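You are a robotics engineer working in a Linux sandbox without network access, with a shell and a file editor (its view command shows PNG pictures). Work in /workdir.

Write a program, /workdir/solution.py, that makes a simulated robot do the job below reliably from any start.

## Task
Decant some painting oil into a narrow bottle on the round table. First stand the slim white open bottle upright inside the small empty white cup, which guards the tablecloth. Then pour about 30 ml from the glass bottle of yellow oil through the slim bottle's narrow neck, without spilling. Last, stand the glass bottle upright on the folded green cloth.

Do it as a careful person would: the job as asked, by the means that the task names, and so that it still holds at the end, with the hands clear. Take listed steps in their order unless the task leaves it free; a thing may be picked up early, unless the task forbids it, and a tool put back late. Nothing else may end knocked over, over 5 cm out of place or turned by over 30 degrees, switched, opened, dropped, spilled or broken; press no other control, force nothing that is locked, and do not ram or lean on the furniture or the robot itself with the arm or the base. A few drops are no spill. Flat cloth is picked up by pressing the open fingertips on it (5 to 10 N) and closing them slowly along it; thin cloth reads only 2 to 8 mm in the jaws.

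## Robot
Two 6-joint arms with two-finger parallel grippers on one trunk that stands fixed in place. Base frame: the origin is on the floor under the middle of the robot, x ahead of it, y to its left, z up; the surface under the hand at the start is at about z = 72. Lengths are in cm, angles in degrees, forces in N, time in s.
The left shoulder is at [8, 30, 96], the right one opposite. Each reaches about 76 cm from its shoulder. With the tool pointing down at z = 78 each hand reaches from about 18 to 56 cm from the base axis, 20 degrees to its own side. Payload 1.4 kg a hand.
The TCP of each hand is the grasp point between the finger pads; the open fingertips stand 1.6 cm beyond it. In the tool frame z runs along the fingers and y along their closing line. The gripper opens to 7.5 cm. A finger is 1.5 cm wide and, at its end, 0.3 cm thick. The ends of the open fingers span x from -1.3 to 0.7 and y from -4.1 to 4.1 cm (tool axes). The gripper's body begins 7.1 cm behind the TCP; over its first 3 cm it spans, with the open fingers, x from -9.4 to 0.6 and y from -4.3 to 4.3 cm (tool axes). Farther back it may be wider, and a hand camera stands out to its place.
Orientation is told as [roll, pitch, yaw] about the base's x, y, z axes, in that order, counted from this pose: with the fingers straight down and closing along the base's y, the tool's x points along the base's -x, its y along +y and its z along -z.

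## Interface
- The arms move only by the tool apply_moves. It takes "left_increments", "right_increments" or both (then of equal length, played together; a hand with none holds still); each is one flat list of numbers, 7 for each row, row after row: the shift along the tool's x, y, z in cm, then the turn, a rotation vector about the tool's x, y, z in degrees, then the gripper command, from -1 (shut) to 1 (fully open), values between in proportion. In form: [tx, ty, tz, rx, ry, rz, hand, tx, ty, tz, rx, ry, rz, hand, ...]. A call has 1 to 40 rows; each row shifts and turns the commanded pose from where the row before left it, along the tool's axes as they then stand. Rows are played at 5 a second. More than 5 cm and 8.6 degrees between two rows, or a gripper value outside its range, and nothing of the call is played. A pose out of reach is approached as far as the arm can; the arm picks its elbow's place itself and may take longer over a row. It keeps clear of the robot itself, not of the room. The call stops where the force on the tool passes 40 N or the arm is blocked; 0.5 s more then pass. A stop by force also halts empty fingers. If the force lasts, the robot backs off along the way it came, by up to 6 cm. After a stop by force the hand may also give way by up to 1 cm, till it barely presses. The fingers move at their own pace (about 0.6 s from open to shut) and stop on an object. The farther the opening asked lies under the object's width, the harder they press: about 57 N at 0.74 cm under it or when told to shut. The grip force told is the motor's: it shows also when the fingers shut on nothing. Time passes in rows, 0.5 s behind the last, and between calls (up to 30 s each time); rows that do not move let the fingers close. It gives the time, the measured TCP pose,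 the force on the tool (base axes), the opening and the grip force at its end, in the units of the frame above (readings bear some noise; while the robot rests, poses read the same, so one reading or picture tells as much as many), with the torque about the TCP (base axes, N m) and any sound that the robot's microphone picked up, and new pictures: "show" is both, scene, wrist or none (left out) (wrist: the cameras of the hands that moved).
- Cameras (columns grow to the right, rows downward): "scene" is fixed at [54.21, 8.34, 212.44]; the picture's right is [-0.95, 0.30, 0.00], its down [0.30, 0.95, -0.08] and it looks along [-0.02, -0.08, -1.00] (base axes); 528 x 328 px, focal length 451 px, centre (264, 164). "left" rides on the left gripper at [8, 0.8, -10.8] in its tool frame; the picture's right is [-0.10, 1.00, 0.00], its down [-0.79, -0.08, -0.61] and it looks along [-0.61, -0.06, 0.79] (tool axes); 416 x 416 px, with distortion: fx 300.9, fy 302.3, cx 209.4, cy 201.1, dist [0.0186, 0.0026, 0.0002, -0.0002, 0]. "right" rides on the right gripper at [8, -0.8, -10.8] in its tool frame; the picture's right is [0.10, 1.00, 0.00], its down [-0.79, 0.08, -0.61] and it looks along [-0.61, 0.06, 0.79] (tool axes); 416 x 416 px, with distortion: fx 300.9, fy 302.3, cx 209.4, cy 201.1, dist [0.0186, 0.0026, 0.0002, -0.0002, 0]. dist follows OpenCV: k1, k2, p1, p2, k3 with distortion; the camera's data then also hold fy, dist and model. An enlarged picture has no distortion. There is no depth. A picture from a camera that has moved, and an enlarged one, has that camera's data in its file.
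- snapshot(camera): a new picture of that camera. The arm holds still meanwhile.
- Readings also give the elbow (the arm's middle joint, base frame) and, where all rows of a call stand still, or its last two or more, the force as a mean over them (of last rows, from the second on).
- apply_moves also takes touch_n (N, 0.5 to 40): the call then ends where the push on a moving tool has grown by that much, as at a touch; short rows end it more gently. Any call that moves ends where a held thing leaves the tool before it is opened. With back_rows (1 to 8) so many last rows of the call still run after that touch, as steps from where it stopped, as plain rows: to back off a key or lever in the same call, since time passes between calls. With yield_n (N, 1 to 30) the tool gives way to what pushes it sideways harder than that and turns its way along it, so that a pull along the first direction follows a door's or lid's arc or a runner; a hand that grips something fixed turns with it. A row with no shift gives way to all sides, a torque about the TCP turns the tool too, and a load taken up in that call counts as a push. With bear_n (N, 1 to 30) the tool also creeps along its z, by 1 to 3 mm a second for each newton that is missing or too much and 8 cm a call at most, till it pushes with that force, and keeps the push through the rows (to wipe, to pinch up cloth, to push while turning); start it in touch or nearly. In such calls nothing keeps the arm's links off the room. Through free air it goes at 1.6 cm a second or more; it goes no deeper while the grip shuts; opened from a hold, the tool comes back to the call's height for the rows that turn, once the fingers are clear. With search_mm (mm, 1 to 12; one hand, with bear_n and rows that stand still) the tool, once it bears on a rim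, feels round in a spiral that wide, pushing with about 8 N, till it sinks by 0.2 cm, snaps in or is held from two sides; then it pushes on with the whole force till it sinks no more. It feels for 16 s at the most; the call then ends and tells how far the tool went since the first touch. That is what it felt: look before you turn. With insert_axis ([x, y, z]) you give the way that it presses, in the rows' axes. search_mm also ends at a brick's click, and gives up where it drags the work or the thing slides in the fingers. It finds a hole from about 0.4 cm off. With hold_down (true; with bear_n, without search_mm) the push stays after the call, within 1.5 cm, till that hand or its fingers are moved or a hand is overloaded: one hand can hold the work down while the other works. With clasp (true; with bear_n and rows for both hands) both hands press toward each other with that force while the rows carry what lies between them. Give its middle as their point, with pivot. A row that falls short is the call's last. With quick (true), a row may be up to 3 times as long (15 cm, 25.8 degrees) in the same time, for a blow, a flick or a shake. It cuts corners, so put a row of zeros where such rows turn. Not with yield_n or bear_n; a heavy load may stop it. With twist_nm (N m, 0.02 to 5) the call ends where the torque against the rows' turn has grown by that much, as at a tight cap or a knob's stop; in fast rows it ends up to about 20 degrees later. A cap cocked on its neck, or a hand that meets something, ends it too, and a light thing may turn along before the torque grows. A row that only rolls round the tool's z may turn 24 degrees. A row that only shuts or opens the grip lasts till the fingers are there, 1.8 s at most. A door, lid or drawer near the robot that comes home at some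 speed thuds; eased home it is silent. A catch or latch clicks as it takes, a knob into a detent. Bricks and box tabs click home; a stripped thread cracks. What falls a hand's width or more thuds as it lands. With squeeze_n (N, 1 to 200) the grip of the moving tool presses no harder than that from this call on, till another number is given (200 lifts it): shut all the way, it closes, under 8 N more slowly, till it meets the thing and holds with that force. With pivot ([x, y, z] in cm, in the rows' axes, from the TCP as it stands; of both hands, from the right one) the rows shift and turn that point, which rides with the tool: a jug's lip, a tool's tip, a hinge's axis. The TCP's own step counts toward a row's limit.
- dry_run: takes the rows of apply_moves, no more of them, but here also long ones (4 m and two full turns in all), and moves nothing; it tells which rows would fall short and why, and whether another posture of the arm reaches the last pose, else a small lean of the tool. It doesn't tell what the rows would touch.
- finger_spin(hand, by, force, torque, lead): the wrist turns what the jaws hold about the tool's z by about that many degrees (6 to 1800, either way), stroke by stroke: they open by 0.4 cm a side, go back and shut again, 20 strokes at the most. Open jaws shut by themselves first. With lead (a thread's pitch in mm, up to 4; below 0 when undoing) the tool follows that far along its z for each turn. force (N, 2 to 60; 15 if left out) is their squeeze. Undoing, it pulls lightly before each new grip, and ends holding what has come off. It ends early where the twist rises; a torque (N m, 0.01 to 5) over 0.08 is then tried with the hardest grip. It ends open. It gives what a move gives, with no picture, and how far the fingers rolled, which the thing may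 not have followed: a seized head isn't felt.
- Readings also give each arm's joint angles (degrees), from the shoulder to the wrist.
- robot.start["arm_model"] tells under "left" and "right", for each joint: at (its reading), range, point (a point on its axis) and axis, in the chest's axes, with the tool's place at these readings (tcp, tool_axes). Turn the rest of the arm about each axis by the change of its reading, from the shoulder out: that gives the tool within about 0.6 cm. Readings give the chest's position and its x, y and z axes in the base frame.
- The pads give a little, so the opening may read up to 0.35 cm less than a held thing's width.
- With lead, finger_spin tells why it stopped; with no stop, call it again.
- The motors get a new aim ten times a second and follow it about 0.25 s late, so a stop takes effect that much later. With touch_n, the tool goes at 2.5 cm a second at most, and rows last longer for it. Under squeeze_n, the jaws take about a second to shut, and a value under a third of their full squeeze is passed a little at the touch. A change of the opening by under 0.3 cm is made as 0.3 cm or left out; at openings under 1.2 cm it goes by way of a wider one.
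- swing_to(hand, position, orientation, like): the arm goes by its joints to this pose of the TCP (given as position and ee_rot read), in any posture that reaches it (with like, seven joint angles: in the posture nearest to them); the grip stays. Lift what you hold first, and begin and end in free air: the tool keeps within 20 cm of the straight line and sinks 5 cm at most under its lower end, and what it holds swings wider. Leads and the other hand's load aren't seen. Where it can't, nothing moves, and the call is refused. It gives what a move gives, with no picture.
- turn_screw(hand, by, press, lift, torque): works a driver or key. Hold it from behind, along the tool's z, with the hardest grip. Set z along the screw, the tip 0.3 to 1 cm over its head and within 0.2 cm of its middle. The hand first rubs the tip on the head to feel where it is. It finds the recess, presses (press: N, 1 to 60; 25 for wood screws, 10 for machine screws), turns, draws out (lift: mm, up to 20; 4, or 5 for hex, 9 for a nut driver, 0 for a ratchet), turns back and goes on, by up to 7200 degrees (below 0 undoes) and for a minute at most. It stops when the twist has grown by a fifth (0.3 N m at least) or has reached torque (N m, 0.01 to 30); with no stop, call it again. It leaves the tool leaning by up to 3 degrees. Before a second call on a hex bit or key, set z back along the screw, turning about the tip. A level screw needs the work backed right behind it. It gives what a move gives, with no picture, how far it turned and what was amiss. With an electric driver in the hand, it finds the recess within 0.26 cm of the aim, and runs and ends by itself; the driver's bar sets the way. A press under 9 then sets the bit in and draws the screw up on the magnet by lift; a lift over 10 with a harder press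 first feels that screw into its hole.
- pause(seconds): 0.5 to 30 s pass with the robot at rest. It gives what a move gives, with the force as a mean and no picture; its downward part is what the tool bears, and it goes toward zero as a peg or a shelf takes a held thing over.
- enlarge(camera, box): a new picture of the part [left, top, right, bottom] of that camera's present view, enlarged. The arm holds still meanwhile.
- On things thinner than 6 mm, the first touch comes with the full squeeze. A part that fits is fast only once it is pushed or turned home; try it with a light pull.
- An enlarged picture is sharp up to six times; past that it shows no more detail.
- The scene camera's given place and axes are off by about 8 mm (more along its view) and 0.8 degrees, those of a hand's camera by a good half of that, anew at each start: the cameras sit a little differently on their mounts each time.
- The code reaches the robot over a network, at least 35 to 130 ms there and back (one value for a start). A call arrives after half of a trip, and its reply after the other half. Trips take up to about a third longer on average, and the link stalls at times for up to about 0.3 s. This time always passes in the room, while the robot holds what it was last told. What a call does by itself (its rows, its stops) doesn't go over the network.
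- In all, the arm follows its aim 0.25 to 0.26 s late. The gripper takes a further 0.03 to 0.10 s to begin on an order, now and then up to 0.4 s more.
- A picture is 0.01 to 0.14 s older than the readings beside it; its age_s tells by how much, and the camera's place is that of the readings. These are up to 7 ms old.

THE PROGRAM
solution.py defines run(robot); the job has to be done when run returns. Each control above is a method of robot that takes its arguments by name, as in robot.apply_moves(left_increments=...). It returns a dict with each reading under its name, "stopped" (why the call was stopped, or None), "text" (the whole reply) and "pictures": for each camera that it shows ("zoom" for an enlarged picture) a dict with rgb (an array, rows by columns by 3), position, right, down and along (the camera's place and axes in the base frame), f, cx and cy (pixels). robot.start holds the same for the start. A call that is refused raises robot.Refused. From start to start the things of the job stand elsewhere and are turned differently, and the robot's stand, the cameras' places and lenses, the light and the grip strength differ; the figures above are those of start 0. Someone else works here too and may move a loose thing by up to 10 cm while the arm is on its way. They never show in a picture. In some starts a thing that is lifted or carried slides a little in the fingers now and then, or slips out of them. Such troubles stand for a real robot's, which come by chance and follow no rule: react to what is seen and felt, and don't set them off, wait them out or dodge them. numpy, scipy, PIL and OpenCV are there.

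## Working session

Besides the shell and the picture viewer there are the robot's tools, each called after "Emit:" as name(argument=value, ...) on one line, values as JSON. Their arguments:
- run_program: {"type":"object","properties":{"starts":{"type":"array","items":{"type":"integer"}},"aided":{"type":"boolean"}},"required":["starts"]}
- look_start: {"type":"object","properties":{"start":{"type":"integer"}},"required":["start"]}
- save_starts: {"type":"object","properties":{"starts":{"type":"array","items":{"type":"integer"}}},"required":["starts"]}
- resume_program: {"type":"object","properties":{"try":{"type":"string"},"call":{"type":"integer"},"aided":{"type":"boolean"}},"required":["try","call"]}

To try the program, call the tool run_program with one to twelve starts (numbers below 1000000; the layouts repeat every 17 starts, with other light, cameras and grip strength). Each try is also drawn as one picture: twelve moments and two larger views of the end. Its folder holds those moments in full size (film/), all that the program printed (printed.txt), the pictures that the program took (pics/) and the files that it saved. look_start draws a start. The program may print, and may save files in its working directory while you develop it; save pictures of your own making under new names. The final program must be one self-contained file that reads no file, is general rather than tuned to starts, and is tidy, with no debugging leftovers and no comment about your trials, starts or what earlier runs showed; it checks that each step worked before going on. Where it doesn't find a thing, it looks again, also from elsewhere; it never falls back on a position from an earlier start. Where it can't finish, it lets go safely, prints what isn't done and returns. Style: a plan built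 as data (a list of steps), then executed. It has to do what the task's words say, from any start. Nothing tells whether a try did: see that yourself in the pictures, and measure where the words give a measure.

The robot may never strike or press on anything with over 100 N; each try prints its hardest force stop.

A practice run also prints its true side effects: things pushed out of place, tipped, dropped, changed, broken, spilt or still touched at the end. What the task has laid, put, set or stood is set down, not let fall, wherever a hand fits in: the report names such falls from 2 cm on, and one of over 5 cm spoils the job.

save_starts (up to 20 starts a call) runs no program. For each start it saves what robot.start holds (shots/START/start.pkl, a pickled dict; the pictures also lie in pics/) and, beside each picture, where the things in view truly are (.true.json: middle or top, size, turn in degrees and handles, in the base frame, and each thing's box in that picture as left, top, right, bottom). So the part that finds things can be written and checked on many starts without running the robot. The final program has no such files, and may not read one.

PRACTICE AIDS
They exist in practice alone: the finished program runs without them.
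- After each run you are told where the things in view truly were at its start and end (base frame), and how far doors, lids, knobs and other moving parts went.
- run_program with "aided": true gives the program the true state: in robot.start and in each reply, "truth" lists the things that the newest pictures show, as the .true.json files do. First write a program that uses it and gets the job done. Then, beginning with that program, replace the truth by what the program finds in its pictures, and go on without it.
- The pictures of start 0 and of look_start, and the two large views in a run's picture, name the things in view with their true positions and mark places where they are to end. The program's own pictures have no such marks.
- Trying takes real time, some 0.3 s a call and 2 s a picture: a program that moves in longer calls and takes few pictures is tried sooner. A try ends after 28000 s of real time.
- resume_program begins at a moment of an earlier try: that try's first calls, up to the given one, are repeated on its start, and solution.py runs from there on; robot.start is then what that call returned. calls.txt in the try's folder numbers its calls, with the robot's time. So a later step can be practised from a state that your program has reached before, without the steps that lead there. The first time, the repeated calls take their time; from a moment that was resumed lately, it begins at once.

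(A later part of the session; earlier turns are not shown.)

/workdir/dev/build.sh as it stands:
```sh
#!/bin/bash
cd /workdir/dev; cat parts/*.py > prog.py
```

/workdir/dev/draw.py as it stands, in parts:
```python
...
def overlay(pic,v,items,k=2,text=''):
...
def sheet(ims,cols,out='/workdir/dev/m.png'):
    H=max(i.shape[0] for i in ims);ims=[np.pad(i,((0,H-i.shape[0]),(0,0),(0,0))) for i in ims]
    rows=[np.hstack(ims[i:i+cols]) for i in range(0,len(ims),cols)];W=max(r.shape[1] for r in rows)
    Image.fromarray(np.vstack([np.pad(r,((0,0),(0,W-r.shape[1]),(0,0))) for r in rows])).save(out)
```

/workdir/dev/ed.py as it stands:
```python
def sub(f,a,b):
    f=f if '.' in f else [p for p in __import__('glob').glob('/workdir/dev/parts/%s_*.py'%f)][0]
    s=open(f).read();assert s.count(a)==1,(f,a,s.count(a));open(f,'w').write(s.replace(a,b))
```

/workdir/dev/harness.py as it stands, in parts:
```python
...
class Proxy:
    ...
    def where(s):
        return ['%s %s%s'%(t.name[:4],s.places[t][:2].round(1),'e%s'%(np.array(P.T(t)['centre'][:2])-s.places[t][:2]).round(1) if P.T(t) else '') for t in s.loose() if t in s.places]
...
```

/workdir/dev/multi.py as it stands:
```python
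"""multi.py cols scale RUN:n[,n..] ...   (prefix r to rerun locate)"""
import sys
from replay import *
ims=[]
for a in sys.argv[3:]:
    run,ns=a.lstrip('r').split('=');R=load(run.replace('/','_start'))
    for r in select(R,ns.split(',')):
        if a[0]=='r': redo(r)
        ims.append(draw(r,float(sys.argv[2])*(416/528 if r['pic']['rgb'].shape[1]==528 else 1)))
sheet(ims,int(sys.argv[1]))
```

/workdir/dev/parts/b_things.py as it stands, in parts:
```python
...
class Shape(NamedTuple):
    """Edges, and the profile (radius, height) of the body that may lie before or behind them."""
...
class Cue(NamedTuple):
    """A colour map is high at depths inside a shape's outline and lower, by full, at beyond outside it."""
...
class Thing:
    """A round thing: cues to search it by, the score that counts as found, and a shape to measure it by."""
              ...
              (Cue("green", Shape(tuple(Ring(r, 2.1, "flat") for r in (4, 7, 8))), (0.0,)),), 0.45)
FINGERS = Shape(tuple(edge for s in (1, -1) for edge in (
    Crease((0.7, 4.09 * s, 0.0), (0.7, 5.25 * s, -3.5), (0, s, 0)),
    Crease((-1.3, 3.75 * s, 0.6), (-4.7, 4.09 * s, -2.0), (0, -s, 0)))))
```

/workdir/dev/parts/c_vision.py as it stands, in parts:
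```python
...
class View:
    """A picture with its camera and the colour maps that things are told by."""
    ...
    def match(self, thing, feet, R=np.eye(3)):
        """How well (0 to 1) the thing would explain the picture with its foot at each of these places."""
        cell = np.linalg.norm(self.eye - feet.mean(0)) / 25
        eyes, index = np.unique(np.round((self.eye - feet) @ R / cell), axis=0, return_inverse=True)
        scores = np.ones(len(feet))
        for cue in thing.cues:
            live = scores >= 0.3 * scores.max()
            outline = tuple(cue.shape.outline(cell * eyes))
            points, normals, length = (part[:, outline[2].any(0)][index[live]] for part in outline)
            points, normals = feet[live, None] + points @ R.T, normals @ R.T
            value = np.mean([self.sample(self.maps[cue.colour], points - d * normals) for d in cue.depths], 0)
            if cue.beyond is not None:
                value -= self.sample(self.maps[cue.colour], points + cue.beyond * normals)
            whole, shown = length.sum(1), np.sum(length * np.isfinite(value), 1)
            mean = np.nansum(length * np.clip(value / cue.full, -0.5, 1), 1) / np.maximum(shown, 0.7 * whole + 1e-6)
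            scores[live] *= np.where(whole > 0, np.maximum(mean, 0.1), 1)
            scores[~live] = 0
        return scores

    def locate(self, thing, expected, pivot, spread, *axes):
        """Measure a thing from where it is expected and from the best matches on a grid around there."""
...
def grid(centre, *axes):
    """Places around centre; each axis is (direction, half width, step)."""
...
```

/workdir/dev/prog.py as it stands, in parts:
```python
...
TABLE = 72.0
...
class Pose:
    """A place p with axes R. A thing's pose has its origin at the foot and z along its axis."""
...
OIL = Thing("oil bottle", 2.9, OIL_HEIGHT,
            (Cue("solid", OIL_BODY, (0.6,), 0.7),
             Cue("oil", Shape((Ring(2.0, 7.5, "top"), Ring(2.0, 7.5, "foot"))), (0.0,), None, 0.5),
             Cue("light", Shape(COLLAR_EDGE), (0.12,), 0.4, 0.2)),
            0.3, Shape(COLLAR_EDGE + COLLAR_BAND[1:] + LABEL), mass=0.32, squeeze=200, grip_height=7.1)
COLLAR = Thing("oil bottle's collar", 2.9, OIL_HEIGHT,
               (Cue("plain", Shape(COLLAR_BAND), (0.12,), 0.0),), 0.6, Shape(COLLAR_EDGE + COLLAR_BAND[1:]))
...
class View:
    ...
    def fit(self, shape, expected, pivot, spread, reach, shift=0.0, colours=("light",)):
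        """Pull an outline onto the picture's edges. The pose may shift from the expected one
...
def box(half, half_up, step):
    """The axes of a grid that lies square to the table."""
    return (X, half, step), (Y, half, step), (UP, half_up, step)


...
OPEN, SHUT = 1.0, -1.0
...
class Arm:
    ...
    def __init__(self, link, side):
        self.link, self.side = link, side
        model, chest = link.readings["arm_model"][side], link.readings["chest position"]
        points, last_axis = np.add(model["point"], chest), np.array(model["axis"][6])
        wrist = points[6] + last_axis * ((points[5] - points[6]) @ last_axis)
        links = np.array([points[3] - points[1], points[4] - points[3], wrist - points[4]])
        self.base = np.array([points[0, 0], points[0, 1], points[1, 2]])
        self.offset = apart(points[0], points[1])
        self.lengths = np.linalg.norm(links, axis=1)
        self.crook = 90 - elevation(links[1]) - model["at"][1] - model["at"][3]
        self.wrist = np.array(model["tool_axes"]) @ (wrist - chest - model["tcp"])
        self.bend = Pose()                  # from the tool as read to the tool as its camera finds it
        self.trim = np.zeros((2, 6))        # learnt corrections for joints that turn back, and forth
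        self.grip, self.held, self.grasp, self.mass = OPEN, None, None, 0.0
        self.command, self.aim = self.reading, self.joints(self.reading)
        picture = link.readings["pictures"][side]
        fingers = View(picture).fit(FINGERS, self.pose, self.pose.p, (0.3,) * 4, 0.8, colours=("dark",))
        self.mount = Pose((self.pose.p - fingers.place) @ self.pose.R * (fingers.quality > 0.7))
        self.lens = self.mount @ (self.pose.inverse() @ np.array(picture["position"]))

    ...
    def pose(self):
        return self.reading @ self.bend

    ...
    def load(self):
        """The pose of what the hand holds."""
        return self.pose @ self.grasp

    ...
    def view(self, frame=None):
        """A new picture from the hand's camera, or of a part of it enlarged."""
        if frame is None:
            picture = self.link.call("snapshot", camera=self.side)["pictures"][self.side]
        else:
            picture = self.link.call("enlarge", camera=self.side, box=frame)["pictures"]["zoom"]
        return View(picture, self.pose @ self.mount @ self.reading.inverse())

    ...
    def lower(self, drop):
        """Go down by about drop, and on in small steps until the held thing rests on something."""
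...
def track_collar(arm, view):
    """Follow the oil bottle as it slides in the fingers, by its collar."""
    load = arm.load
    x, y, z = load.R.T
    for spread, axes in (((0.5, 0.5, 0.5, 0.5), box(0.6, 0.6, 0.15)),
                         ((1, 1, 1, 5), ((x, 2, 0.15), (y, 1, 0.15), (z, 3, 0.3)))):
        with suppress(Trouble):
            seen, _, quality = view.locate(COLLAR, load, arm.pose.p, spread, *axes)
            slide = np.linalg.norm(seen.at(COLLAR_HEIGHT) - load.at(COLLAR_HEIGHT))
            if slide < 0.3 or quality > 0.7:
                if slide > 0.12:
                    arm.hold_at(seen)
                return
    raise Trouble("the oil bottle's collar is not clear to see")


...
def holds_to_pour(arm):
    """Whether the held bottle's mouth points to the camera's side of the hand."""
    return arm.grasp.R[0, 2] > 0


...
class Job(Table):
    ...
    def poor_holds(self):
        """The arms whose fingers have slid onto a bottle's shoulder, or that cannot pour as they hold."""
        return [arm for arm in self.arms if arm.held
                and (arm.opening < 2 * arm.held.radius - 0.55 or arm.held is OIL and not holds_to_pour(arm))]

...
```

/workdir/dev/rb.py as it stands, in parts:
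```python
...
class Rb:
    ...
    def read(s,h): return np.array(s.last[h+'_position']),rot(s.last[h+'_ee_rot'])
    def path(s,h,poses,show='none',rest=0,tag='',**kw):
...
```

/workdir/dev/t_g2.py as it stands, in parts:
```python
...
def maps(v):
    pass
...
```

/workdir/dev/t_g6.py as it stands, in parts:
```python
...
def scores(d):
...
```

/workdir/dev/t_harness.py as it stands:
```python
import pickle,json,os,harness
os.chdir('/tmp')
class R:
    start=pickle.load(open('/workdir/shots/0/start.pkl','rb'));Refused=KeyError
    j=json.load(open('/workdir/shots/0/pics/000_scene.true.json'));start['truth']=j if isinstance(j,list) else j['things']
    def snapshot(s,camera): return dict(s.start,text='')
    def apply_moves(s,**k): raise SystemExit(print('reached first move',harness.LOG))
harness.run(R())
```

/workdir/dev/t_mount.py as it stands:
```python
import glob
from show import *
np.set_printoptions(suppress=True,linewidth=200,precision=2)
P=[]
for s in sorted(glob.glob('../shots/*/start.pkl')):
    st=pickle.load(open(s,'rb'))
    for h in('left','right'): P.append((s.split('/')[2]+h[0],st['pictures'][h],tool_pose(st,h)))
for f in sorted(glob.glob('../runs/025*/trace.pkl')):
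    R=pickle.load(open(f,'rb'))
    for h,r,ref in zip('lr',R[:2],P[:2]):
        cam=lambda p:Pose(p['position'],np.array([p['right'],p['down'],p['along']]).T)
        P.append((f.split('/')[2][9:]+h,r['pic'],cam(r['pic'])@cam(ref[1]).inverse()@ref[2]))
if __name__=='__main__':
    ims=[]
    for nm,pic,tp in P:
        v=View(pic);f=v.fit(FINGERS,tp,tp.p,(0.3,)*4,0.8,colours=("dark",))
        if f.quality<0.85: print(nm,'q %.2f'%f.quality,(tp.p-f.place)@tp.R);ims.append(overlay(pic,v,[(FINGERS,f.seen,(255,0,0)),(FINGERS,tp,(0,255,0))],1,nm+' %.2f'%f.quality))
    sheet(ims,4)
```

View /workdir/dev/m.png

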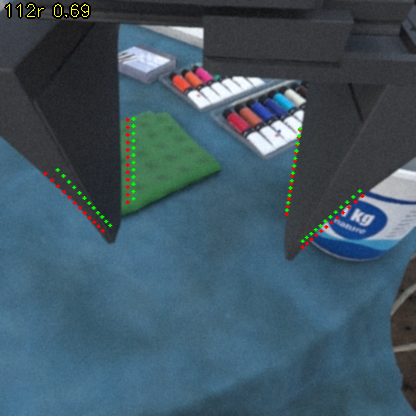

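```bash
cd /workdir/dev; python - <<'E'
from ed import sub
sub('b','''FINGERS = Shape(tuple(''','''FINGER_EDGES = Shape(tuple(''')
s=open('parts/b_things.py').read()
s+='''FINGERS = Thing("hand's fingers", 0.0, 0.0, (Cue("dark", FINGER_EDGES, (0.12,), 0.12, 0.1),), 0.5, FINGER_EDGES, ("dark",))
'''
open('parts/b_things.py','w').write(s)
sub('d','''        fingers = View(picture).fit(FINGERS, self.pose, self.pose.p, (0.3,) * 4, 0.8, colours=("dark",))
        self.mount = Pose((self.pose.p - fingers.place) @ self.pose.R * (fingers.quality > 0.7))
''','''        with suppress(Trouble):
            fingers = View(picture).locate(FINGERS, self.pose, self.pose.p, (0.3,) * 4, *box(1.2, 1.2, 0.2))
            self.mount = Pose((self.pose.p - fingers.place) @ self.pose.R)
''')
sub('d','''        self.trim = np.zeros((2, 6)) ''','''        self.mount = Pose()                 # how far the camera sits off its given place
        self.trim = np.zeros((2, 6)) ''')
sub('c','''np.maximum(shown, 0.7 * whole + 1e-6)
            scores[live] *= np.where(whole > 0, np.maximum(mean, 0.1), 1)
''','''np.maximum(shown, 0.7 * whole + 1)
            scores[live] *= np.where(whole > 0, np.maximum(mean, 0.1), cue is not thing.cues[0])
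''')
sub('t_mount.py','''f=v.fit(FINGERS,tp,tp.p,(0.3,)*4,0.8,colours=("dark",))
        if f.quality<0.85: print(nm,'q %.2f'%f.quality,(tp.p-f.place)@tp.R);ims.append(overlay(pic,v,[(FINGERS,f.seen,(255,0,0)),(FINGERS,tp,(0,255,0))],1,nm+' %.2f'%f.quality))
    sheet(ims,4)''','''f=v.locate(FINGERS,tp,tp.p,(0.3,)*4,*box(1.2,1.2,0.2));o=v.fit(FINGER_EDGES,tp,tp.p,(0.3,)*4,0.8,colours=("dark",))
        ims.append(f.quality)
        if f.quality<0.9 or np.linalg.norm(f.place-o.place)>0.1: print(nm,'q %.2f %.2f'%(f.quality,o.quality),(tp.p-f.place)@tp.R,(tp.p-o.place)@tp.R)
    print(len(ims),min(ims))''')
E
./build.sh; time python t_mount.py;  python multi.py 3 1.2 r026/118=45
```

```text
112r q 0.61 0.69 [-0.44 -0.09  0.17] [-0.47 -0.11  0.27]
46 0.613403604033289
45 COLLAR FAIL was q 0.45
45 COLLAR FAIL was q 0.47
real	0m9.666s
user	0m8.588s
sys	0m0.820s
```

```bash
cd /workdir/dev; cat > /tmp/a.py <<'E'
import sys; sys.path.insert(0,'/workdir/dev')
from t_mount import *
nm,pic,tp=[p for p in P if p[0]=='112r'][0];v=View(pic)
sh=grid(np.zeros(3),*box(2,2,0.2));sc=v.match(FINGERS.__class__('x',0,0,FINGERS.cues,0.5),tp.p+sh,tp.R)
ims=[]
for k in np.argsort(-sc)[:40:10]:
    f=v.fit(FINGER_EDGES,tp,tp.p,(0.3,)*4,0.3,sh[k],("dark",));print(sc[k],sh[k]@tp.R,f.quality,(f.place-tp.p)@tp.R)
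    ims.append(overlay(pic,v,[(FINGER_EDGES,f.seen,(255,0,0))],1.6,nm+' %.2f'%f.quality))
ims[1]=cv2.resize((np.dstack([v.maps['dark']]*3)*300).clip(0,255).astype(np.uint8)[::-1,::-1],ims[0].shape[:2])
sheet(ims[:2],2);print(pic['f'],pic['cx'],pic['cy'])
E
python /tmp/a.py
```

```text
0.9705445524191346 [ 0.81  0.2  -1.19] 0.613403604033289 [ 0.44  0.09 -0.17]
0.7841888447398632 [ 0.81  0.2  -0.79] 0.6133998739756193 [ 0.44  0.09 -0.17]
0.6478130708475481 [ 0.82  0.   -1.79] 0.6134048713006096 [ 0.44  0.09 -0.17]
0.602070194761709 [ 0.62  0.2  -1.79] 0.6134004609683392 [ 0.44  0.09 -0.17]
300.9 209.4 201.1
```

View /workdir/dev/m.png

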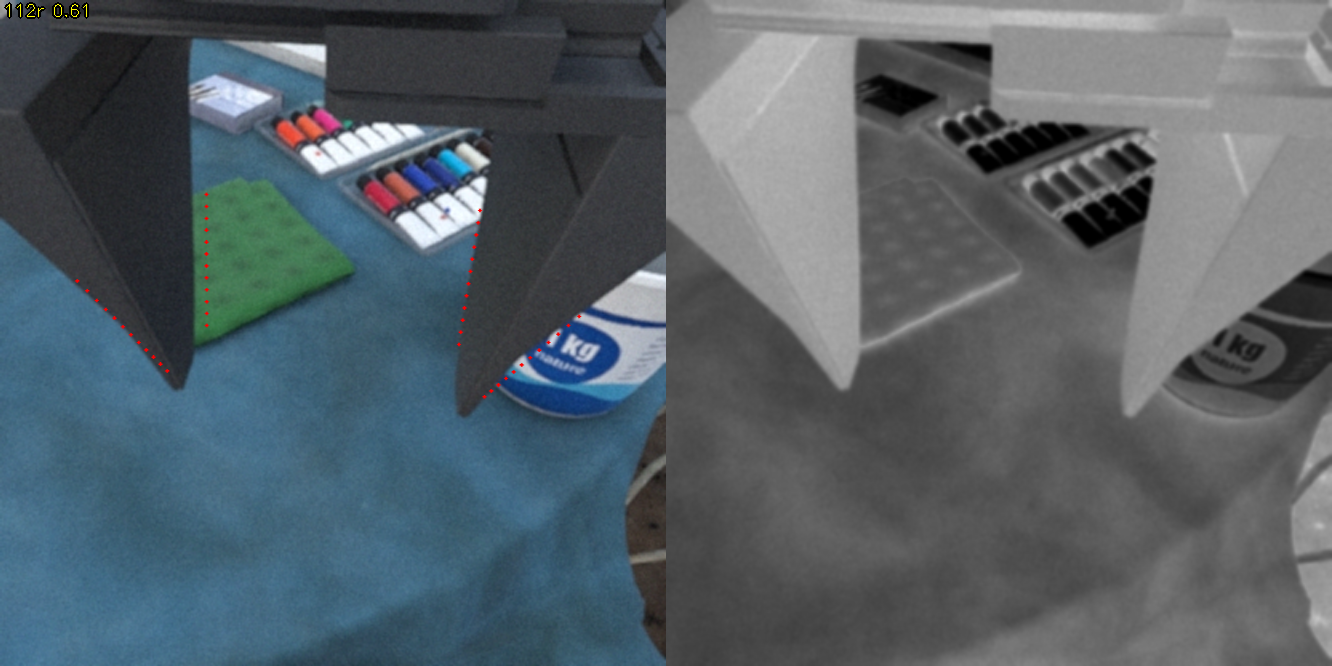

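```bash
cd /workdir/dev; cat > /tmp/a.py <<'E'
import sys; sys.path.insert(0,'/workdir/dev')
from t_mount import *
nm,pic,tp=[p for p in P if p[0]=='112r'][0];v=View(pic)
old=View._nearest_edges
def ne(s,*a):
    g,w=old(s,*a);print(np.nanmean(g.reshape(4,12),1),w.reshape(4,12).mean(1));return g,w
View._nearest_edges=ne
for sp in (0.3,1):
    f=v.fit(FINGER_EDGES,tp,tp.p,(sp,sp,sp,0.3),0.3,tp.R@[0.81,0.2,-1.19],("dark",));print(f.quality,(f.place-tp.p)@tp.R)
E
python /tmp/a.py
```

```text
[-0.09  0.04 -0.01  0.04] [1. 1. 1. 1.]
[-0.03 -0.06  0.01 -0.01] [1. 1. 1. 1.]
[-0.03 -0.07  0.02 -0.02] [1.   1.   1.   0.99]
[-0.01 -0.12  0.01 -0.02] [1.   1.   1.   0.99]
[ 0.05  0.04 -0.06 -0.03] [1.   0.05 1.   0.96]
[ 0.06  0.   -0.07 -0.02] [1.   0.04 1.   0.94]
0.6133749834423546 [ 0.44  0.09 -0.17]
[-0.09  0.04 -0.01  0.04] [1. 1. 1. 1.]
[-0.03 -0.01  0.02  0.01] [1. 1. 1. 1.]
[-0.02 -0.01  0.03  0.  ] [1. 1. 1. 1.]
[-0.02 -0.01  0.03  0.  ] [1. 1. 1. 1.]
[-0.02 -0.01  0.03  0.  ] [1.   1.   1.   0.99]
[-0.02 -0.01  0.03  0.  ] [1.   1.   1.   0.98]
0.9949453754676029 [ 0.69  0.21 -1.06]
```

```bash
cd /workdir/dev; python - <<'E'
from ed import sub
sub('d','self.pose.p, (0.3,) * 4, *box(1.2, 1.2, 0.2))','self.pose.p, (0.8, 0.8, 0.8, 0.3), *box(1.6, 1.6, 0.2))')
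E
./build.sh; cat > /tmp/a.py <<'E'
import sys; sys.path.insert(0,'/workdir/dev')
from t_mount import *
A=[]
for nm,pic,tp in P:
    v=View(pic);f=v.locate(FINGERS,tp,tp.p,(0.8,0.8,0.8,0.3),*box(1.6,1.6,0.2));o=v.fit(FINGER_EDGES,tp,tp.p,(0.3,)*4,0.8,colours=("dark",))
    A.append([*v.axes@(tp.p-f.place),*v.axes@(tp.p-o.place),f.quality])
A=np.array(A);print(A.mean(0),A.std(0),A.min(0),A.max(0),sep='\n')
R=load('026_start118');r=[r for r in R if r['n']==45][0];m=r['marks'][1];v=View(r['pic'],Pose(*r['corr']));E=Pose(*m['expected']);x,y,z=E.R.T
sh=grid(np.zeros(3),(x,2,0.15),(y,1,0.15),(z,4,0.3));sc=v.match(COLLAR,E.p+sh,E.R)
for k in np.argsort(-sc)[:5]: print(sc[k],sh[k]@E.R)
E
time python /tmp/a.py
```

```text
[ 0.   -0.01  0.06  0.01 -0.    0.04  0.99]
[0.29 0.25 0.5  0.29 0.24 0.42 0.02]
[-0.98 -0.59 -0.67 -0.98 -0.54 -0.61  0.94]
[0.56 0.47 1.24 0.55 0.5  1.12 1.  ]
0.728046520496259 [ 1.2  -0.45 -3.9 ]
0.707295921702358 [ 1.2  -0.45 -3.6 ]
0.6883814914199711 [ 1.2  -0.45 -3.3 ]
0.6665470271775081 [ 1.2  -0.45 -3.  ]
0.6272631689447896 [ 1.2  -0.45 -2.7 ]
real	0m18.672s
user	0m15.841s
sys	0m1.297s
```

```bash
cd /workdir/dev; python - <<'E'
from ed import sub
sub('d','self.grip, self.held, self.grasp, self.mass = OPEN, None, None, 0.0','self.grip, self.held, self.grasp, self.mass, self.width = OPEN, None, None, 0.0, 0.0')
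sub('d','self.held, self.mass = thing, thing.mass','self.held, self.mass, self.width = thing, thing.mass, self.opening')
sub('d','''    def chain(self, q):''','''    @property
    def slid(self):
        """Whether the fingers have slid up onto the held bottle's shoulder."""
        return bool(self.held) and self.opening < self.width - 0.16

    def chain(self, q):''')
sub('g','''        """The arms whose fingers have slid onto a bottle's shoulder, or that cannot pour as they hold."""
        return [arm for arm in self.arms if arm.held
                and (arm.opening < 2 * arm.held.radius - 0.55 or arm.held is OIL and not holds_to_pour(arm))]
''','''        return [arm for arm in self.arms if arm.slid or arm.held is OIL and not holds_to_pour(arm)]
''')
sub('g','arm.lower(arm.load.p[2] - TABLE)','arm.lower(arm.load.p[2] - TABLE - 2.5 * arm.slid)')
sub('g','''        else:
            track_collar(self.right, self.right.view())
''','''        if not self.poor_holds():
            track_collar(self.right, self.right.view())
''')
E
./build.sh; python t_harness.py | tail -1 | cut -c1-300
```

```text
(no output)
```

Emit:
run_program(starts=[103,104,107,108,114,115,116,117], aided=true)

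```text
start 103: the program ran to its end; ended at 0 s after 0 calls; force stops 0; side effects: none; picture: runs/027_start103/film.png
truly, at the start (base frame, cm): empty varnish bottle middle [61.9, 24.3, 79.5], turned 75.0 degrees; mixing cup top [56.1, 16.1, 72.4], turned 48.0 degrees; linseed oil bottle middle [40.6, -0.8, 79.1], turned -131.0 degrees; folded cleaning cloth middle [53.7, -14.2, 73.0], turned -89.0 degrees; water tub middle [50.3, -41.3, 78.2], turned -153.0 degrees; mixing cup middle [56.1, 16.1, 75.5], turned 48.0 degrees; paint tube middle [65.2, -30.9, 72.7], turned 130.0 degrees; paint tube middle [66.8, -32.6, 72.7], turned 130.0 degrees; tube cap middle [68.8, -27.8, 73.1], turned 130.0 degrees; paint tube middle [68.4, -34.3, 72.7], turned 130.0 degrees; white bottle cap middle [33.9, 1.4, 73.1], turned -135.0 degrees; narrow white paintbrush middle [72.8, 28.8, 79.2], turned -157.0 degrees; tube cap middle [70.4, -29.6, 73.1], turned 130.0 degrees; paint tube middle [69.7, -36.3, 72.7], turned 130.0 degrees; tube cap middle [72.0, -31.3, 73.1], turned 130.0 degrees; red brush pot middle [73.8, 30.3, 77.0], turned -135.0 degrees
truly, at the end (base frame, cm): empty varnish bottle middle [61.9, 24.3, 79.5], turned 75.0 degrees; mixing cup top [56.1, 16.1, 72.4], turned 48.0 degrees; linseed oil bottle middle [40.6, -0.8, 79.1], turned -131.0 degrees; folded cleaning cloth middle [53.7, -14.2, 73.0], turned -89.0 degrees; water tub middle [50.3, -41.3, 78.2], turned -153.0 degrees; mixing cup middle [56.1, 16.1, 75.5], turned 48.0 degrees; paint tube middle [65.2, -30.9, 72.7], turned 130.0 degrees; paint tube middle [66.8, -32.6, 72.7], turned 130.0 degrees; tube cap middle [68.8, -27.8, 73.1], turned 130.0 degrees; paint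 tube middle [68.4, -34.3, 72.7], turned 130.0 degrees; white bottle cap middle [33.9, 1.4, 73.1], turned -135.0 degrees; narrow white paintbrush middle [72.8, 28.8, 79.2], turned -157.0 degrees; tube cap middle [70.4, -29.6, 73.1], turned 130.0 degrees; paint tube middle [69.7, -36.3, 72.7], turned 130.0 degrees; tube cap middle [72.0, -31.3, 73.1], turned 130.0 degrees; red brush pot middle [73.8, 30.3, 77.0], turned -135.0 degrees
e(start=(-1.3, 3.75, 0.6), end=(-4.7, 4.09, -2.0), outward=(0, -1, 0)), Crease(start=(0.7, -4.09, 0.0), end=(0.7, -5.25, -3.5), outward=(0, -1, 0)), Crease(start=(-1.3, -3.75, 0.6), end=(-4.7, -4.09, -2.0), outward=(0, 1, 0))), profile=()), colours=('dark',), mass=0.0, squeeze=0.0, grip_height=0.0)

start 104: the program ran to its end; ended at 0 s after 0 calls; force stops 0; side effects: none; picture: runs/027_start104/film.png
truly, at the start (base frame, cm): empty varnish bottle middle [65.5, 11.4, 79.5], turned -148.0 degrees; mixing cup top [55.9, 3.5, 72.4], turned -154.0 degrees; linseed oil bottle middle [45.0, -7.1, 79.1], turned 20.0 degrees; folded cleaning cloth middle [60.5, -17.3, 73.0], turned 85.0 degrees; water tub middle [50.3, -48.4, 78.2], turned -153.0 degrees; white bottle cap middle [33.9, -5.7, 73.1], turned -135.0 degrees; paint tube middle [65.2, -37.9, 72.7], turned 130.0 degrees; paint tube middle [66.8, -39.7, 72.7], turned 130.0 degrees; tube cap middle [68.8, -34.9, 73.1], turned 130.0 degrees; mixing cup middle [55.9, 3.5, 75.5], turned -154.0 degrees; paint tube middle [68.4, -41.4, 72.7], turned 130.0 degrees; tube cap middle [70.4, -36.7, 73.1], turned 130.0 degrees; narrow white paintbrush middle [72.8, 21.7, 79.2], turned -157.0 degrees; paint tube middle [69.7, -43.4, 72.7], turned 130.0 degrees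; wide orange flat paintbrush middle [76.0, 28.8, 83.9], turned -107.0 degrees; tube cap middle [72.0, -38.4, 73.1], turned 130.0 degrees
truly, at the end (base frame, cm): empty varnish bottle middle [65.5, 11.4, 79.5], turned -148.0 degrees; mixing cup top [55.9, 3.5, 72.4], turned -154.0 degrees; linseed oil bottle middle [45.0, -7.1, 79.1], turned 20.0 degrees; folded cleaning cloth middle [60.5, -17.3, 73.0], turned 85.0 degrees; water tub middle [50.3, -48.4, 78.2], turned -153.0 degrees; white bottle cap middle [33.9, -5.7, 73.1], turned -135.0 degrees; paint tube middle [65.2, -37.9, 72.7], turned 130.0 degrees; paint tube middle [66.8, -39.7, 72.7], turned 130.0 degrees; tube cap middle [68.8, -34.9, 73.1], turned 130.0 degrees; mixing cup middle [55.9, 3.5, 75.5], turned -154.0 degrees; paint tube middle [68.4, -41.4, 72.7], turned 130.0 degrees; tube cap middle [70.4, -36.7, 73.1], turned 130.0 degrees; narrow white paintbrush middle [72.8, 21.7, 79.2], turned -157.0 degrees; paint tube middle [69.7, -43.4, 72.7], turned 130.0 degrees; wide orange flat paintbrush middle [76.0, 28.8, 83.9], turned -107.0 degrees; tube cap middle [72.0, -38.4, 73.1], turned 130.0 degrees
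e(start=(-1.3, 3.75, 0.6), end=(-4.7, 4.09, -2.0), outward=(0, -1, 0)), Crease(start=(0.7, -4.09, 0.0), end=(0.7, -5.25, -3.5), outward=(0, -1, 0)), Crease(start=(-1.3, -3.75, 0.6), end=(-4.7, -4.09, -2.0), outward=(0, 1, 0))), profile=()), colours=('dark',), mass=0.0, squeeze=0.0, grip_height=0.0)

start 107: the program ran to its end; ended at 0 s after 0 calls; force stops 0; side effects: none; picture: runs/027_start107/film.png
truly, at the start (base frame, cm): empty varnish bottle middle [68.7, 16.2, 79.5], turned 4.0 degrees; mixing cup top [62.7, 7.6, 72.4], turned 86.0 degrees; linseed oil bottle middle [61.2, -7.3, 79.1], turned -4.0 degrees; folded cleaning cloth middle [47.7, -21.3, 73.0], turned 141.0 degrees; water tub middle [57.4, -48.4, 78.2], turned -153.0 degrees; white bottle cap middle [41.0, -5.7, 73.1], turned -135.0 degrees; mixing cup middle [62.7, 7.6, 75.5], turned 86.0 degrees; paint tube middle [72.3, -37.9, 72.7], turned 130.0 degrees; paint tube middle [73.9, -39.7, 72.7], turned 130.0 degrees; tube cap middle [75.9, -34.9, 73.1], turned 130.0 degrees; paint tube middle [75.4, -41.4, 72.7], turned 130.0 degrees; narrow white paintbrush middle [79.8, 21.7, 79.2], turned -157.0 degrees; paint tube middle [76.8, -43.4, 72.7], turned 130.0 degrees; red brush pot middle [80.9, 23.2, 77.0], turned -135.0 degrees; wide orange flat paintbrush middle [83.1, 28.8, 83.9], turned -107.0 degrees; paint tube middle [78.5, -45.0, 72.7], turned 130.0 degrees
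truly, at the end (base frame, cm): empty varnish bottle middle [68.7, 16.2, 79.5], turned 4.0 degrees; mixing cup top [62.7, 7.6, 72.4], turned 86.0 degrees; linseed oil bottle middle [61.2, -7.3, 79.1], turned -4.0 degrees; folded cleaning cloth middle [47.7, -21.3, 73.0], turned 141.0 degrees; water tub middle [57.4, -48.4, 78.2], turned -153.0 degrees; white bottle cap middle [41.0, -5.7, 73.1], turned -135.0 degrees; mixing cup middle [62.7, 7.6, 75.5], turned 86.0 degrees; paint tube middle [72.3, -37.9, 72.7], turned 130.0 degrees; paint tube middle [73.9, -39.7, 72.7], turned 130.0 degrees; tube cap middle [75.9, -34.9, 73.1], turned 130.0 degrees; paint tube middle [75.4, -41.4, 72.7], turned 130.0 degrees; narrow white paintbrush middle [79.8, 21.7, 79.2], turned -157.0 degrees; paint tube middle [76.8, -43.4, 72.7], turned 130.0 degrees; red brush pot middle [80.9, 23.2, 77.0], turned -135.0 degrees; wide orange flat paintbrush middle [83.1, 28.8, 83.9], turned -107.0 degrees; paint tube middle [78.5, -45.0, 72.7], turned 130.0 degrees
e(start=(-1.3, 3.75, 0.6), end=(-4.7, 4.09, -2.0), outward=(0, -1, 0)), Crease(start=(0.7, -4.09, 0.0), end=(0.7, -5.25, -3.5), outward=(0, -1, 0)), Crease(start=(-1.3, -3.75, 0.6), end=(-4.7, -4.09, -2.0), outward=(0, 1, 0))), profile=()), colours=('dark',), mass=0.0, squeeze=0.0, grip_height=0.0)

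start 108: the program ran to its end; ended at 0 s after 0 calls; force stops 0; side effects: none; picture: runs/027_start108/film.png
truly, at the start (base frame, cm): empty varnish bottle middle [67.2, 12.4, 79.5], turned -19.0 degrees; mixing cup top [58.0, 6.6, 72.4], turned -45.0 degrees; linseed oil bottle middle [47.0, 4.5, 79.1], turned -176.0 degrees; folded cleaning cloth middle [57.9, -15.9, 73.0], turned -137.0 degrees; water tub middle [53.9, -44.8, 78.2], turned -153.0 degrees; white bottle cap middle [37.5, -2.1, 73.1], turned -135.0 degrees; mixing cup middle [58.0, 6.6, 75.5], turned -45.0 degrees; paint tube middle [68.8, -34.4, 72.7], turned 130.0 degrees; paint tube middle [70.3, -36.1, 72.7], turned 130.0 degrees; tube cap middle [72.4, -31.4, 73.1], turned 130.0 degrees; paint tube middle [71.9, -37.9, 72.7], turned 130.0 degrees; tube cap middle [73.9, -33.1, 73.1], turned 130.0 degrees; narrow white paintbrush middle [76.3, 25.2, 79.2], turned -157.0 degrees; paint tube middle [73.2, -39.8, 72.7], turned 130.0 degrees; tube cap middle [75.5, -34.9, 73.1], turned 130.0 degrees; red brush pot middle [77.3, 26.7, 77.0], turned -135.0 degrees
truly, at the end (base frame, cm): empty varnish bottle middle [67.2, 12.4, 79.5], turned -19.0 degrees; mixing cup top [58.0, 6.6, 72.4], turned -45.0 degrees; linseed oil bottle middle [47.0, 4.5, 79.1], turned -176.0 degrees; folded cleaning cloth middle [57.9, -15.9, 73.0], turned -137.0 degrees; water tub middle [53.9, -44.8, 78.2], turned -153.0 degrees; white bottle cap middle [37.5, -2.1, 73.1], turned -135.0 degrees; mixing cup middle [58.0, 6.6, 75.5], turned -45.0 degrees; paint tube middle [68.8, -34.4, 72.7], turned 130.0 degrees; paint tube middle [70.3, -36.1, 72.7], turned 130.0 degrees; tube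 cap middle [72.4, -31.4, 73.1], turned 130.0 degrees; paint tube middle [71.9, -37.9, 72.7], turned 130.0 degrees; tube cap middle [73.9, -33.1, 73.1], turned 130.0 degrees; narrow white paintbrush middle [76.3, 25.2, 79.2], turned -157.0 degrees; paint tube middle [73.2, -39.8, 72.7], turned 130.0 degrees; tube cap middle [75.5, -34.9, 73.1], turned 130.0 degrees; red brush pot middle [77.3, 26.7, 77.0], turned -135.0 degrees
e(start=(-1.3, 3.75, 0.6), end=(-4.7, 4.09, -2.0), outward=(0, -1, 0)), Crease(start=(0.7, -4.09, 0.0), end=(0.7, -5.25, -3.5), outward=(0, -1, 0)), Crease(start=(-1.3, -3.75, 0.6), end=(-4.7, -4.09, -2.0), outward=(0, 1, 0))), profile=()), colours=('dark',), mass=0.0, squeeze=0.0, grip_height=0.0)

start 114: the program ran to its end; ended at 0 s after 0 calls; force stops 0; side effects: none; picture: runs/027_start114/film.png
truly, at the start (base frame, cm): empty varnish bottle middle [51.2, 6.1, 79.5], turned -133.0 degrees; mixing cup top [55.3, 13.2, 72.4], turned 107.0 degrees; linseed oil bottle middle [41.9, 1.3, 79.1], turned -84.0 degrees; folded cleaning cloth middle [48.6, -15.7, 73.0], turned 100.0 degrees; water tub middle [46.8, -44.8, 78.2], turned -153.0 degrees; mixing cup middle [55.3, 13.2, 75.5], turned 107.0 degrees; paint tube middle [61.7, -34.4, 72.7], turned 130.0 degrees; paint tube middle [63.3, -36.1, 72.7], turned 130.0 degrees; tube cap middle [65.3, -31.4, 73.1], turned 130.0 degrees; paint tube middle [64.8, -37.9, 72.7], turned 130.0 degrees; narrow white paintbrush middle [69.2, 25.2, 79.2], turned -157.0 degrees; tube cap middle [66.9, -33.1, 73.1], turned 130.0 degrees; paint tube middle [66.2, -39.8, 72.7], turned 130.0 degrees; white bottle cap middle [30.4, -2.1, 73.1], turned -135.0 degrees; tube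 cap middle [68.4, -34.9, 73.1], turned 130.0 degrees; red brush pot middle [70.3, 26.7, 77.0], turned -135.0 degrees
truly, at the end (base frame, cm): empty varnish bottle middle [51.2, 6.1, 79.5], turned -133.0 degrees; mixing cup top [55.3, 13.2, 72.4], turned 107.0 degrees; linseed oil bottle middle [41.9, 1.3, 79.1], turned -84.0 degrees; folded cleaning cloth middle [48.6, -15.7, 73.0], turned 100.0 degrees; water tub middle [46.8, -44.8, 78.2], turned -153.0 degrees; mixing cup middle [55.3, 13.2, 75.5], turned 107.0 degrees; paint tube middle [61.7, -34.4, 72.7], turned 130.0 degrees; paint tube middle [63.3, -36.1, 72.7], turned 130.0 degrees; tube cap middle [65.3, -31.4, 73.1], turned 130.0 degrees; paint tube middle [64.8, -37.9, 72.7], turned 130.0 degrees; narrow white paintbrush middle [69.2, 25.2, 79.2], turned -157.0 degrees; tube cap middle [66.9, -33.1, 73.1], turned 130.0 degrees; paint tube middle [66.2, -39.8, 72.7], turned 130.0 degrees; white bottle cap middle [30.4, -2.1, 73.1], turned -135.0 degrees; tube cap middle [68.4, -34.9, 73.1], turned 130.0 degrees; red brush pot middle [70.3, 26.7, 77.0], turned -135.0 degrees
e(start=(-1.3, 3.75, 0.6), end=(-4.7, 4.09, -2.0), outward=(0, -1, 0)), Crease(start=(0.7, -4.09, 0.0), end=(0.7, -5.25, -3.5), outward=(0, -1, 0)), Crease(start=(-1.3, -3.75, 0.6), end=(-4.7, -4.09, -2.0), outward=(0, 1, 0))), profile=()), colours=('dark',), mass=0.0, squeeze=0.0, grip_height=0.0)

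start 115: the program ran to its end; ended at 0 s after 0 calls; force stops 0; side effects: none; picture: runs/027_start115/film.png
truly, at the start (base frame, cm): empty varnish bottle middle [65.4, 3.7, 79.5], turned -28.0 degrees; mixing cup top [52.2, 2.7, 72.4], turned 118.0 degrees; linseed oil bottle middle [60.2, -3.8, 79.1], turned -122.0 degrees; folded cleaning cloth middle [47.4, -21.5, 73.0], turned 27.0 degrees; water tub middle [57.4, -48.4, 78.2], turned -153.0 degrees; white bottle cap middle [41.0, -5.7, 73.1], turned -135.0 degrees; mixing cup middle [52.2, 2.7, 75.5], turned 118.0 degrees; paint tube middle [72.3, -37.9, 72.7], turned 130.0 degrees; paint tube middle [73.9, -39.7, 72.7], turned 130.0 degrees; tube cap middle [75.9, -34.9, 73.1], turned 130.0 degrees; paint tube middle [75.4, -41.4, 72.7], turned 130.0 degrees; tube cap middle [77.5, -36.7, 73.1], turned 130.0 degrees; paint tube middle [76.8, -43.4, 72.7], turned 130.0 degrees; tube cap middle [79.0, -38.4, 73.1], turned 130.0 degrees; red brush pot middle [80.9, 23.2, 77.0], turned -135.0 degrees; tube cap middle [80.4, -40.4, 73.1], turned 130.0 degrees
truly, at the end (base frame, cm): empty varnish bottle middle [65.4, 3.7, 79.5], turned -28.0 degrees; mixing cup top [52.2, 2.7, 72.4], turned 118.0 degrees; linseed oil bottle middle [60.2, -3.8, 79.1], turned -122.0 degrees; folded cleaning cloth middle [47.4, -21.5, 73.0], turned 27.0 degrees; water tub middle [57.4, -48.4, 78.2], turned -153.0 degrees; white bottle cap middle [41.0, -5.7, 73.1], turned -135.0 degrees; mixing cup middle [52.2, 2.7, 75.5], turned 118.0 degrees; paint tube middle [72.3, -37.9, 72.7], turned 130.0 degrees; paint tube middle [73.9, -39.7, 72.7], turned 130.0 degrees; tube cap middle [75.9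, -34.9, 73.1], turned 130.0 degrees; paint tube middle [75.4, -41.4, 72.7], turned 130.0 degrees; tube cap middle [77.5, -36.7, 73.1], turned 130.0 degrees; paint tube middle [76.8, -43.4, 72.7], turned 130.0 degrees; tube cap middle [79.0, -38.4, 73.1], turned 130.0 degrees; red brush pot middle [80.9, 23.2, 77.0], turned -135.0 degrees; tube cap middle [80.4, -40.4, 73.1], turned 130.0 degrees
e(start=(-1.3, 3.75, 0.6), end=(-4.7, 4.09, -2.0), outward=(0, -1, 0)), Crease(start=(0.7, -4.09, 0.0), end=(0.7, -5.25, -3.5), outward=(0, -1, 0)), Crease(start=(-1.3, -3.75, 0.6), end=(-4.7, -4.09, -2.0), outward=(0, 1, 0))), profile=()), colours=('dark',), mass=0.0, squeeze=0.0, grip_height=0.0)

start 116: the program ran to its end; ended at 0 s after 0 calls; force stops 0; side effects: none; picture: runs/027_start116/film.png
truly, at the start (base frame, cm): empty varnish bottle middle [68.5, 8.4, 79.5], turned -133.0 degrees; mixing cup top [58.1, 8.1, 72.4], turned 110.0 degrees; linseed oil bottle middle [51.1, -1.1, 79.1], turned 55.0 degrees; folded cleaning cloth middle [60.5, -15.1, 73.0], turned 147.0 degrees; water tub middle [57.4, -48.4, 78.2], turned -153.0 degrees; white bottle cap middle [41.0, -5.7, 73.1], turned -135.0 degrees; mixing cup middle [58.1, 8.1, 75.5], turned 110.0 degrees; paint tube middle [72.3, -37.9, 72.7], turned 130.0 degrees; paint tube middle [73.9, -39.7, 72.7], turned 130.0 degrees; tube cap middle [75.9, -34.9, 73.1], turned 130.0 degrees; paint tube middle [75.4, -41.4, 72.7], turned 130.0 degrees; narrow white paintbrush middle [79.8, 21.7, 79.2], turned -157.0 degrees; paint tube middle [76.8, -43.4, 72.7], turned 130.0 degrees; red brush pot middle [80.9, 23.2, 77.0], turned -135.0 degrees; wide orange flat paintbrush middle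 [83.1, 28.8, 83.9], turned -107.0 degrees; paint tube middle [78.5, -45.0, 72.7], turned 130.0 degrees
truly, at the end (base frame, cm): empty varnish bottle middle [68.5, 8.4, 79.5], turned -133.0 degrees; mixing cup top [58.1, 8.1, 72.4], turned 110.0 degrees; linseed oil bottle middle [51.1, -1.1, 79.1], turned 55.0 degrees; folded cleaning cloth middle [60.5, -15.1, 73.0], turned 147.0 degrees; water tub middle [57.4, -48.4, 78.2], turned -153.0 degrees; white bottle cap middle [41.0, -5.7, 73.1], turned -135.0 degrees; mixing cup middle [58.1, 8.1, 75.5], turned 110.0 degrees; paint tube middle [72.3, -37.9, 72.7], turned 130.0 degrees; paint tube middle [73.9, -39.7, 72.7], turned 130.0 degrees; tube cap middle [75.9, -34.9, 73.1], turned 130.0 degrees; paint tube middle [75.4, -41.4, 72.7], turned 130.0 degrees; narrow white paintbrush middle [79.8, 21.7, 79.2], turned -157.0 degrees; paint tube middle [76.8, -43.4, 72.7], turned 130.0 degrees; red brush pot middle [80.9, 23.2, 77.0], turned -135.0 degrees; wide orange flat paintbrush middle [83.1, 28.8, 83.9], turned -107.0 degrees; paint tube middle [78.5, -45.0, 72.7], turned 130.0 degrees
e(start=(-1.3, 3.75, 0.6), end=(-4.7, 4.09, -2.0), outward=(0, -1, 0)), Crease(start=(0.7, -4.09, 0.0), end=(0.7, -5.25, -3.5), outward=(0, -1, 0)), Crease(start=(-1.3, -3.75, 0.6), end=(-4.7, -4.09, -2.0), outward=(0, 1, 0))), profile=()), colours=('dark',), mass=0.0, squeeze=0.0, grip_height=0.0)

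start 117: the program ran to its end; ended at 0 s after 0 calls; force stops 0; side effects: none; picture: runs/027_start117/film.png
truly, at the start (base frame, cm): empty varnish bottle middle [65.5, 15.2, 79.5], turned -127.0 degrees; mixing cup top [61.4, 6.1, 72.4], turned 122.0 degrees; linseed oil bottle middle [49.5, 0.4, 79.1], turned 160.0 degrees; folded cleaning cloth middle [58.4, -16.3, 73.0], turned 169.0 degrees; water tub middle [53.9, -44.8, 78.2], turned -153.0 degrees; white bottle cap middle [37.5, -2.1, 73.1], turned -135.0 degrees; paint tube middle [68.8, -34.4, 72.7], turned 130.0 degrees; mixing cup middle [61.4, 6.1, 75.5], turned 122.0 degrees; paint tube middle [70.3, -36.1, 72.7], turned 130.0 degrees; paint tube middle [71.9, -37.9, 72.7], turned 130.0 degrees; narrow white paintbrush middle [76.3, 25.2, 79.2], turned -157.0 degrees; paint tube middle [73.2, -39.8, 72.7], turned 130.0 degrees; red brush pot middle [77.3, 26.7, 77.0], turned -135.0 degrees; paint tube middle [75.0, -41.4, 72.7], turned 130.0 degrees; wide orange flat paintbrush middle [79.6, 32.3, 83.9], turned -107.0 degrees; wide white paintbrush middle [79.3, 25.3, 79.3], turned -138.0 degrees
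truly, at the end (base frame, cm): empty varnish bottle middle [65.5, 15.2, 79.5], turned -127.0 degrees; mixing cup top [61.4, 6.1, 72.4], turned 122.0 degrees; linseed oil bottle middle [49.5, 0.4, 79.1], turned 160.0 degrees; folded cleaning cloth middle [58.4, -16.3, 73.0], turned 169.0 degrees; water tub middle [53.9, -44.8, 78.2], turned -153.0 degrees; white bottle cap middle [37.5, -2.1, 73.1], turned -135.0 degrees; paint tube middle [68.8, -34.4, 72.7], turned 130.0 degrees; mixing cup middle [61.4, 6.1, 75.5], turned 122.0 degrees; paint tube middle [70.3, -36.1, 72.7], turned 130.0 degrees; paint tube middle [71.9, -37.9, 72.7], turned 130.0 degrees; narrow white paintbrush middle [76.3, 25.2, 79.2], turned -157.0 degrees; paint tube middle [73.2, -39.8, 72.7], turned 130.0 degrees; red brush pot middle [77.3, 26.7, 77.0], turned -135.0 degrees; paint tube middle [75.0, -41.4, 72.7], turned 130.0 degrees; wide orange flat paintbrush middle [79.6, 32.3, 83.9], turned -107.0 degrees; wide white paintbrush middle [79.3, 25.3, 79.3], turned -138.0 degrees
e(start=(-1.3, 3.75, 0.6), end=(-4.7, 4.09, -2.0), outward=(0, -1, 0)), Crease(start=(0.7, -4.09, 0.0), end=(0.7, -5.25, -3.5), outward=(0, -1, 0)), Crease(start=(-1.3, -3.75, 0.6), end=(-4.7, -4.09, -2.0), outward=(0, 1, 0))), profile=()), colours=('dark',), mass=0.0, squeeze=0.0, grip_height=0.0)
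```

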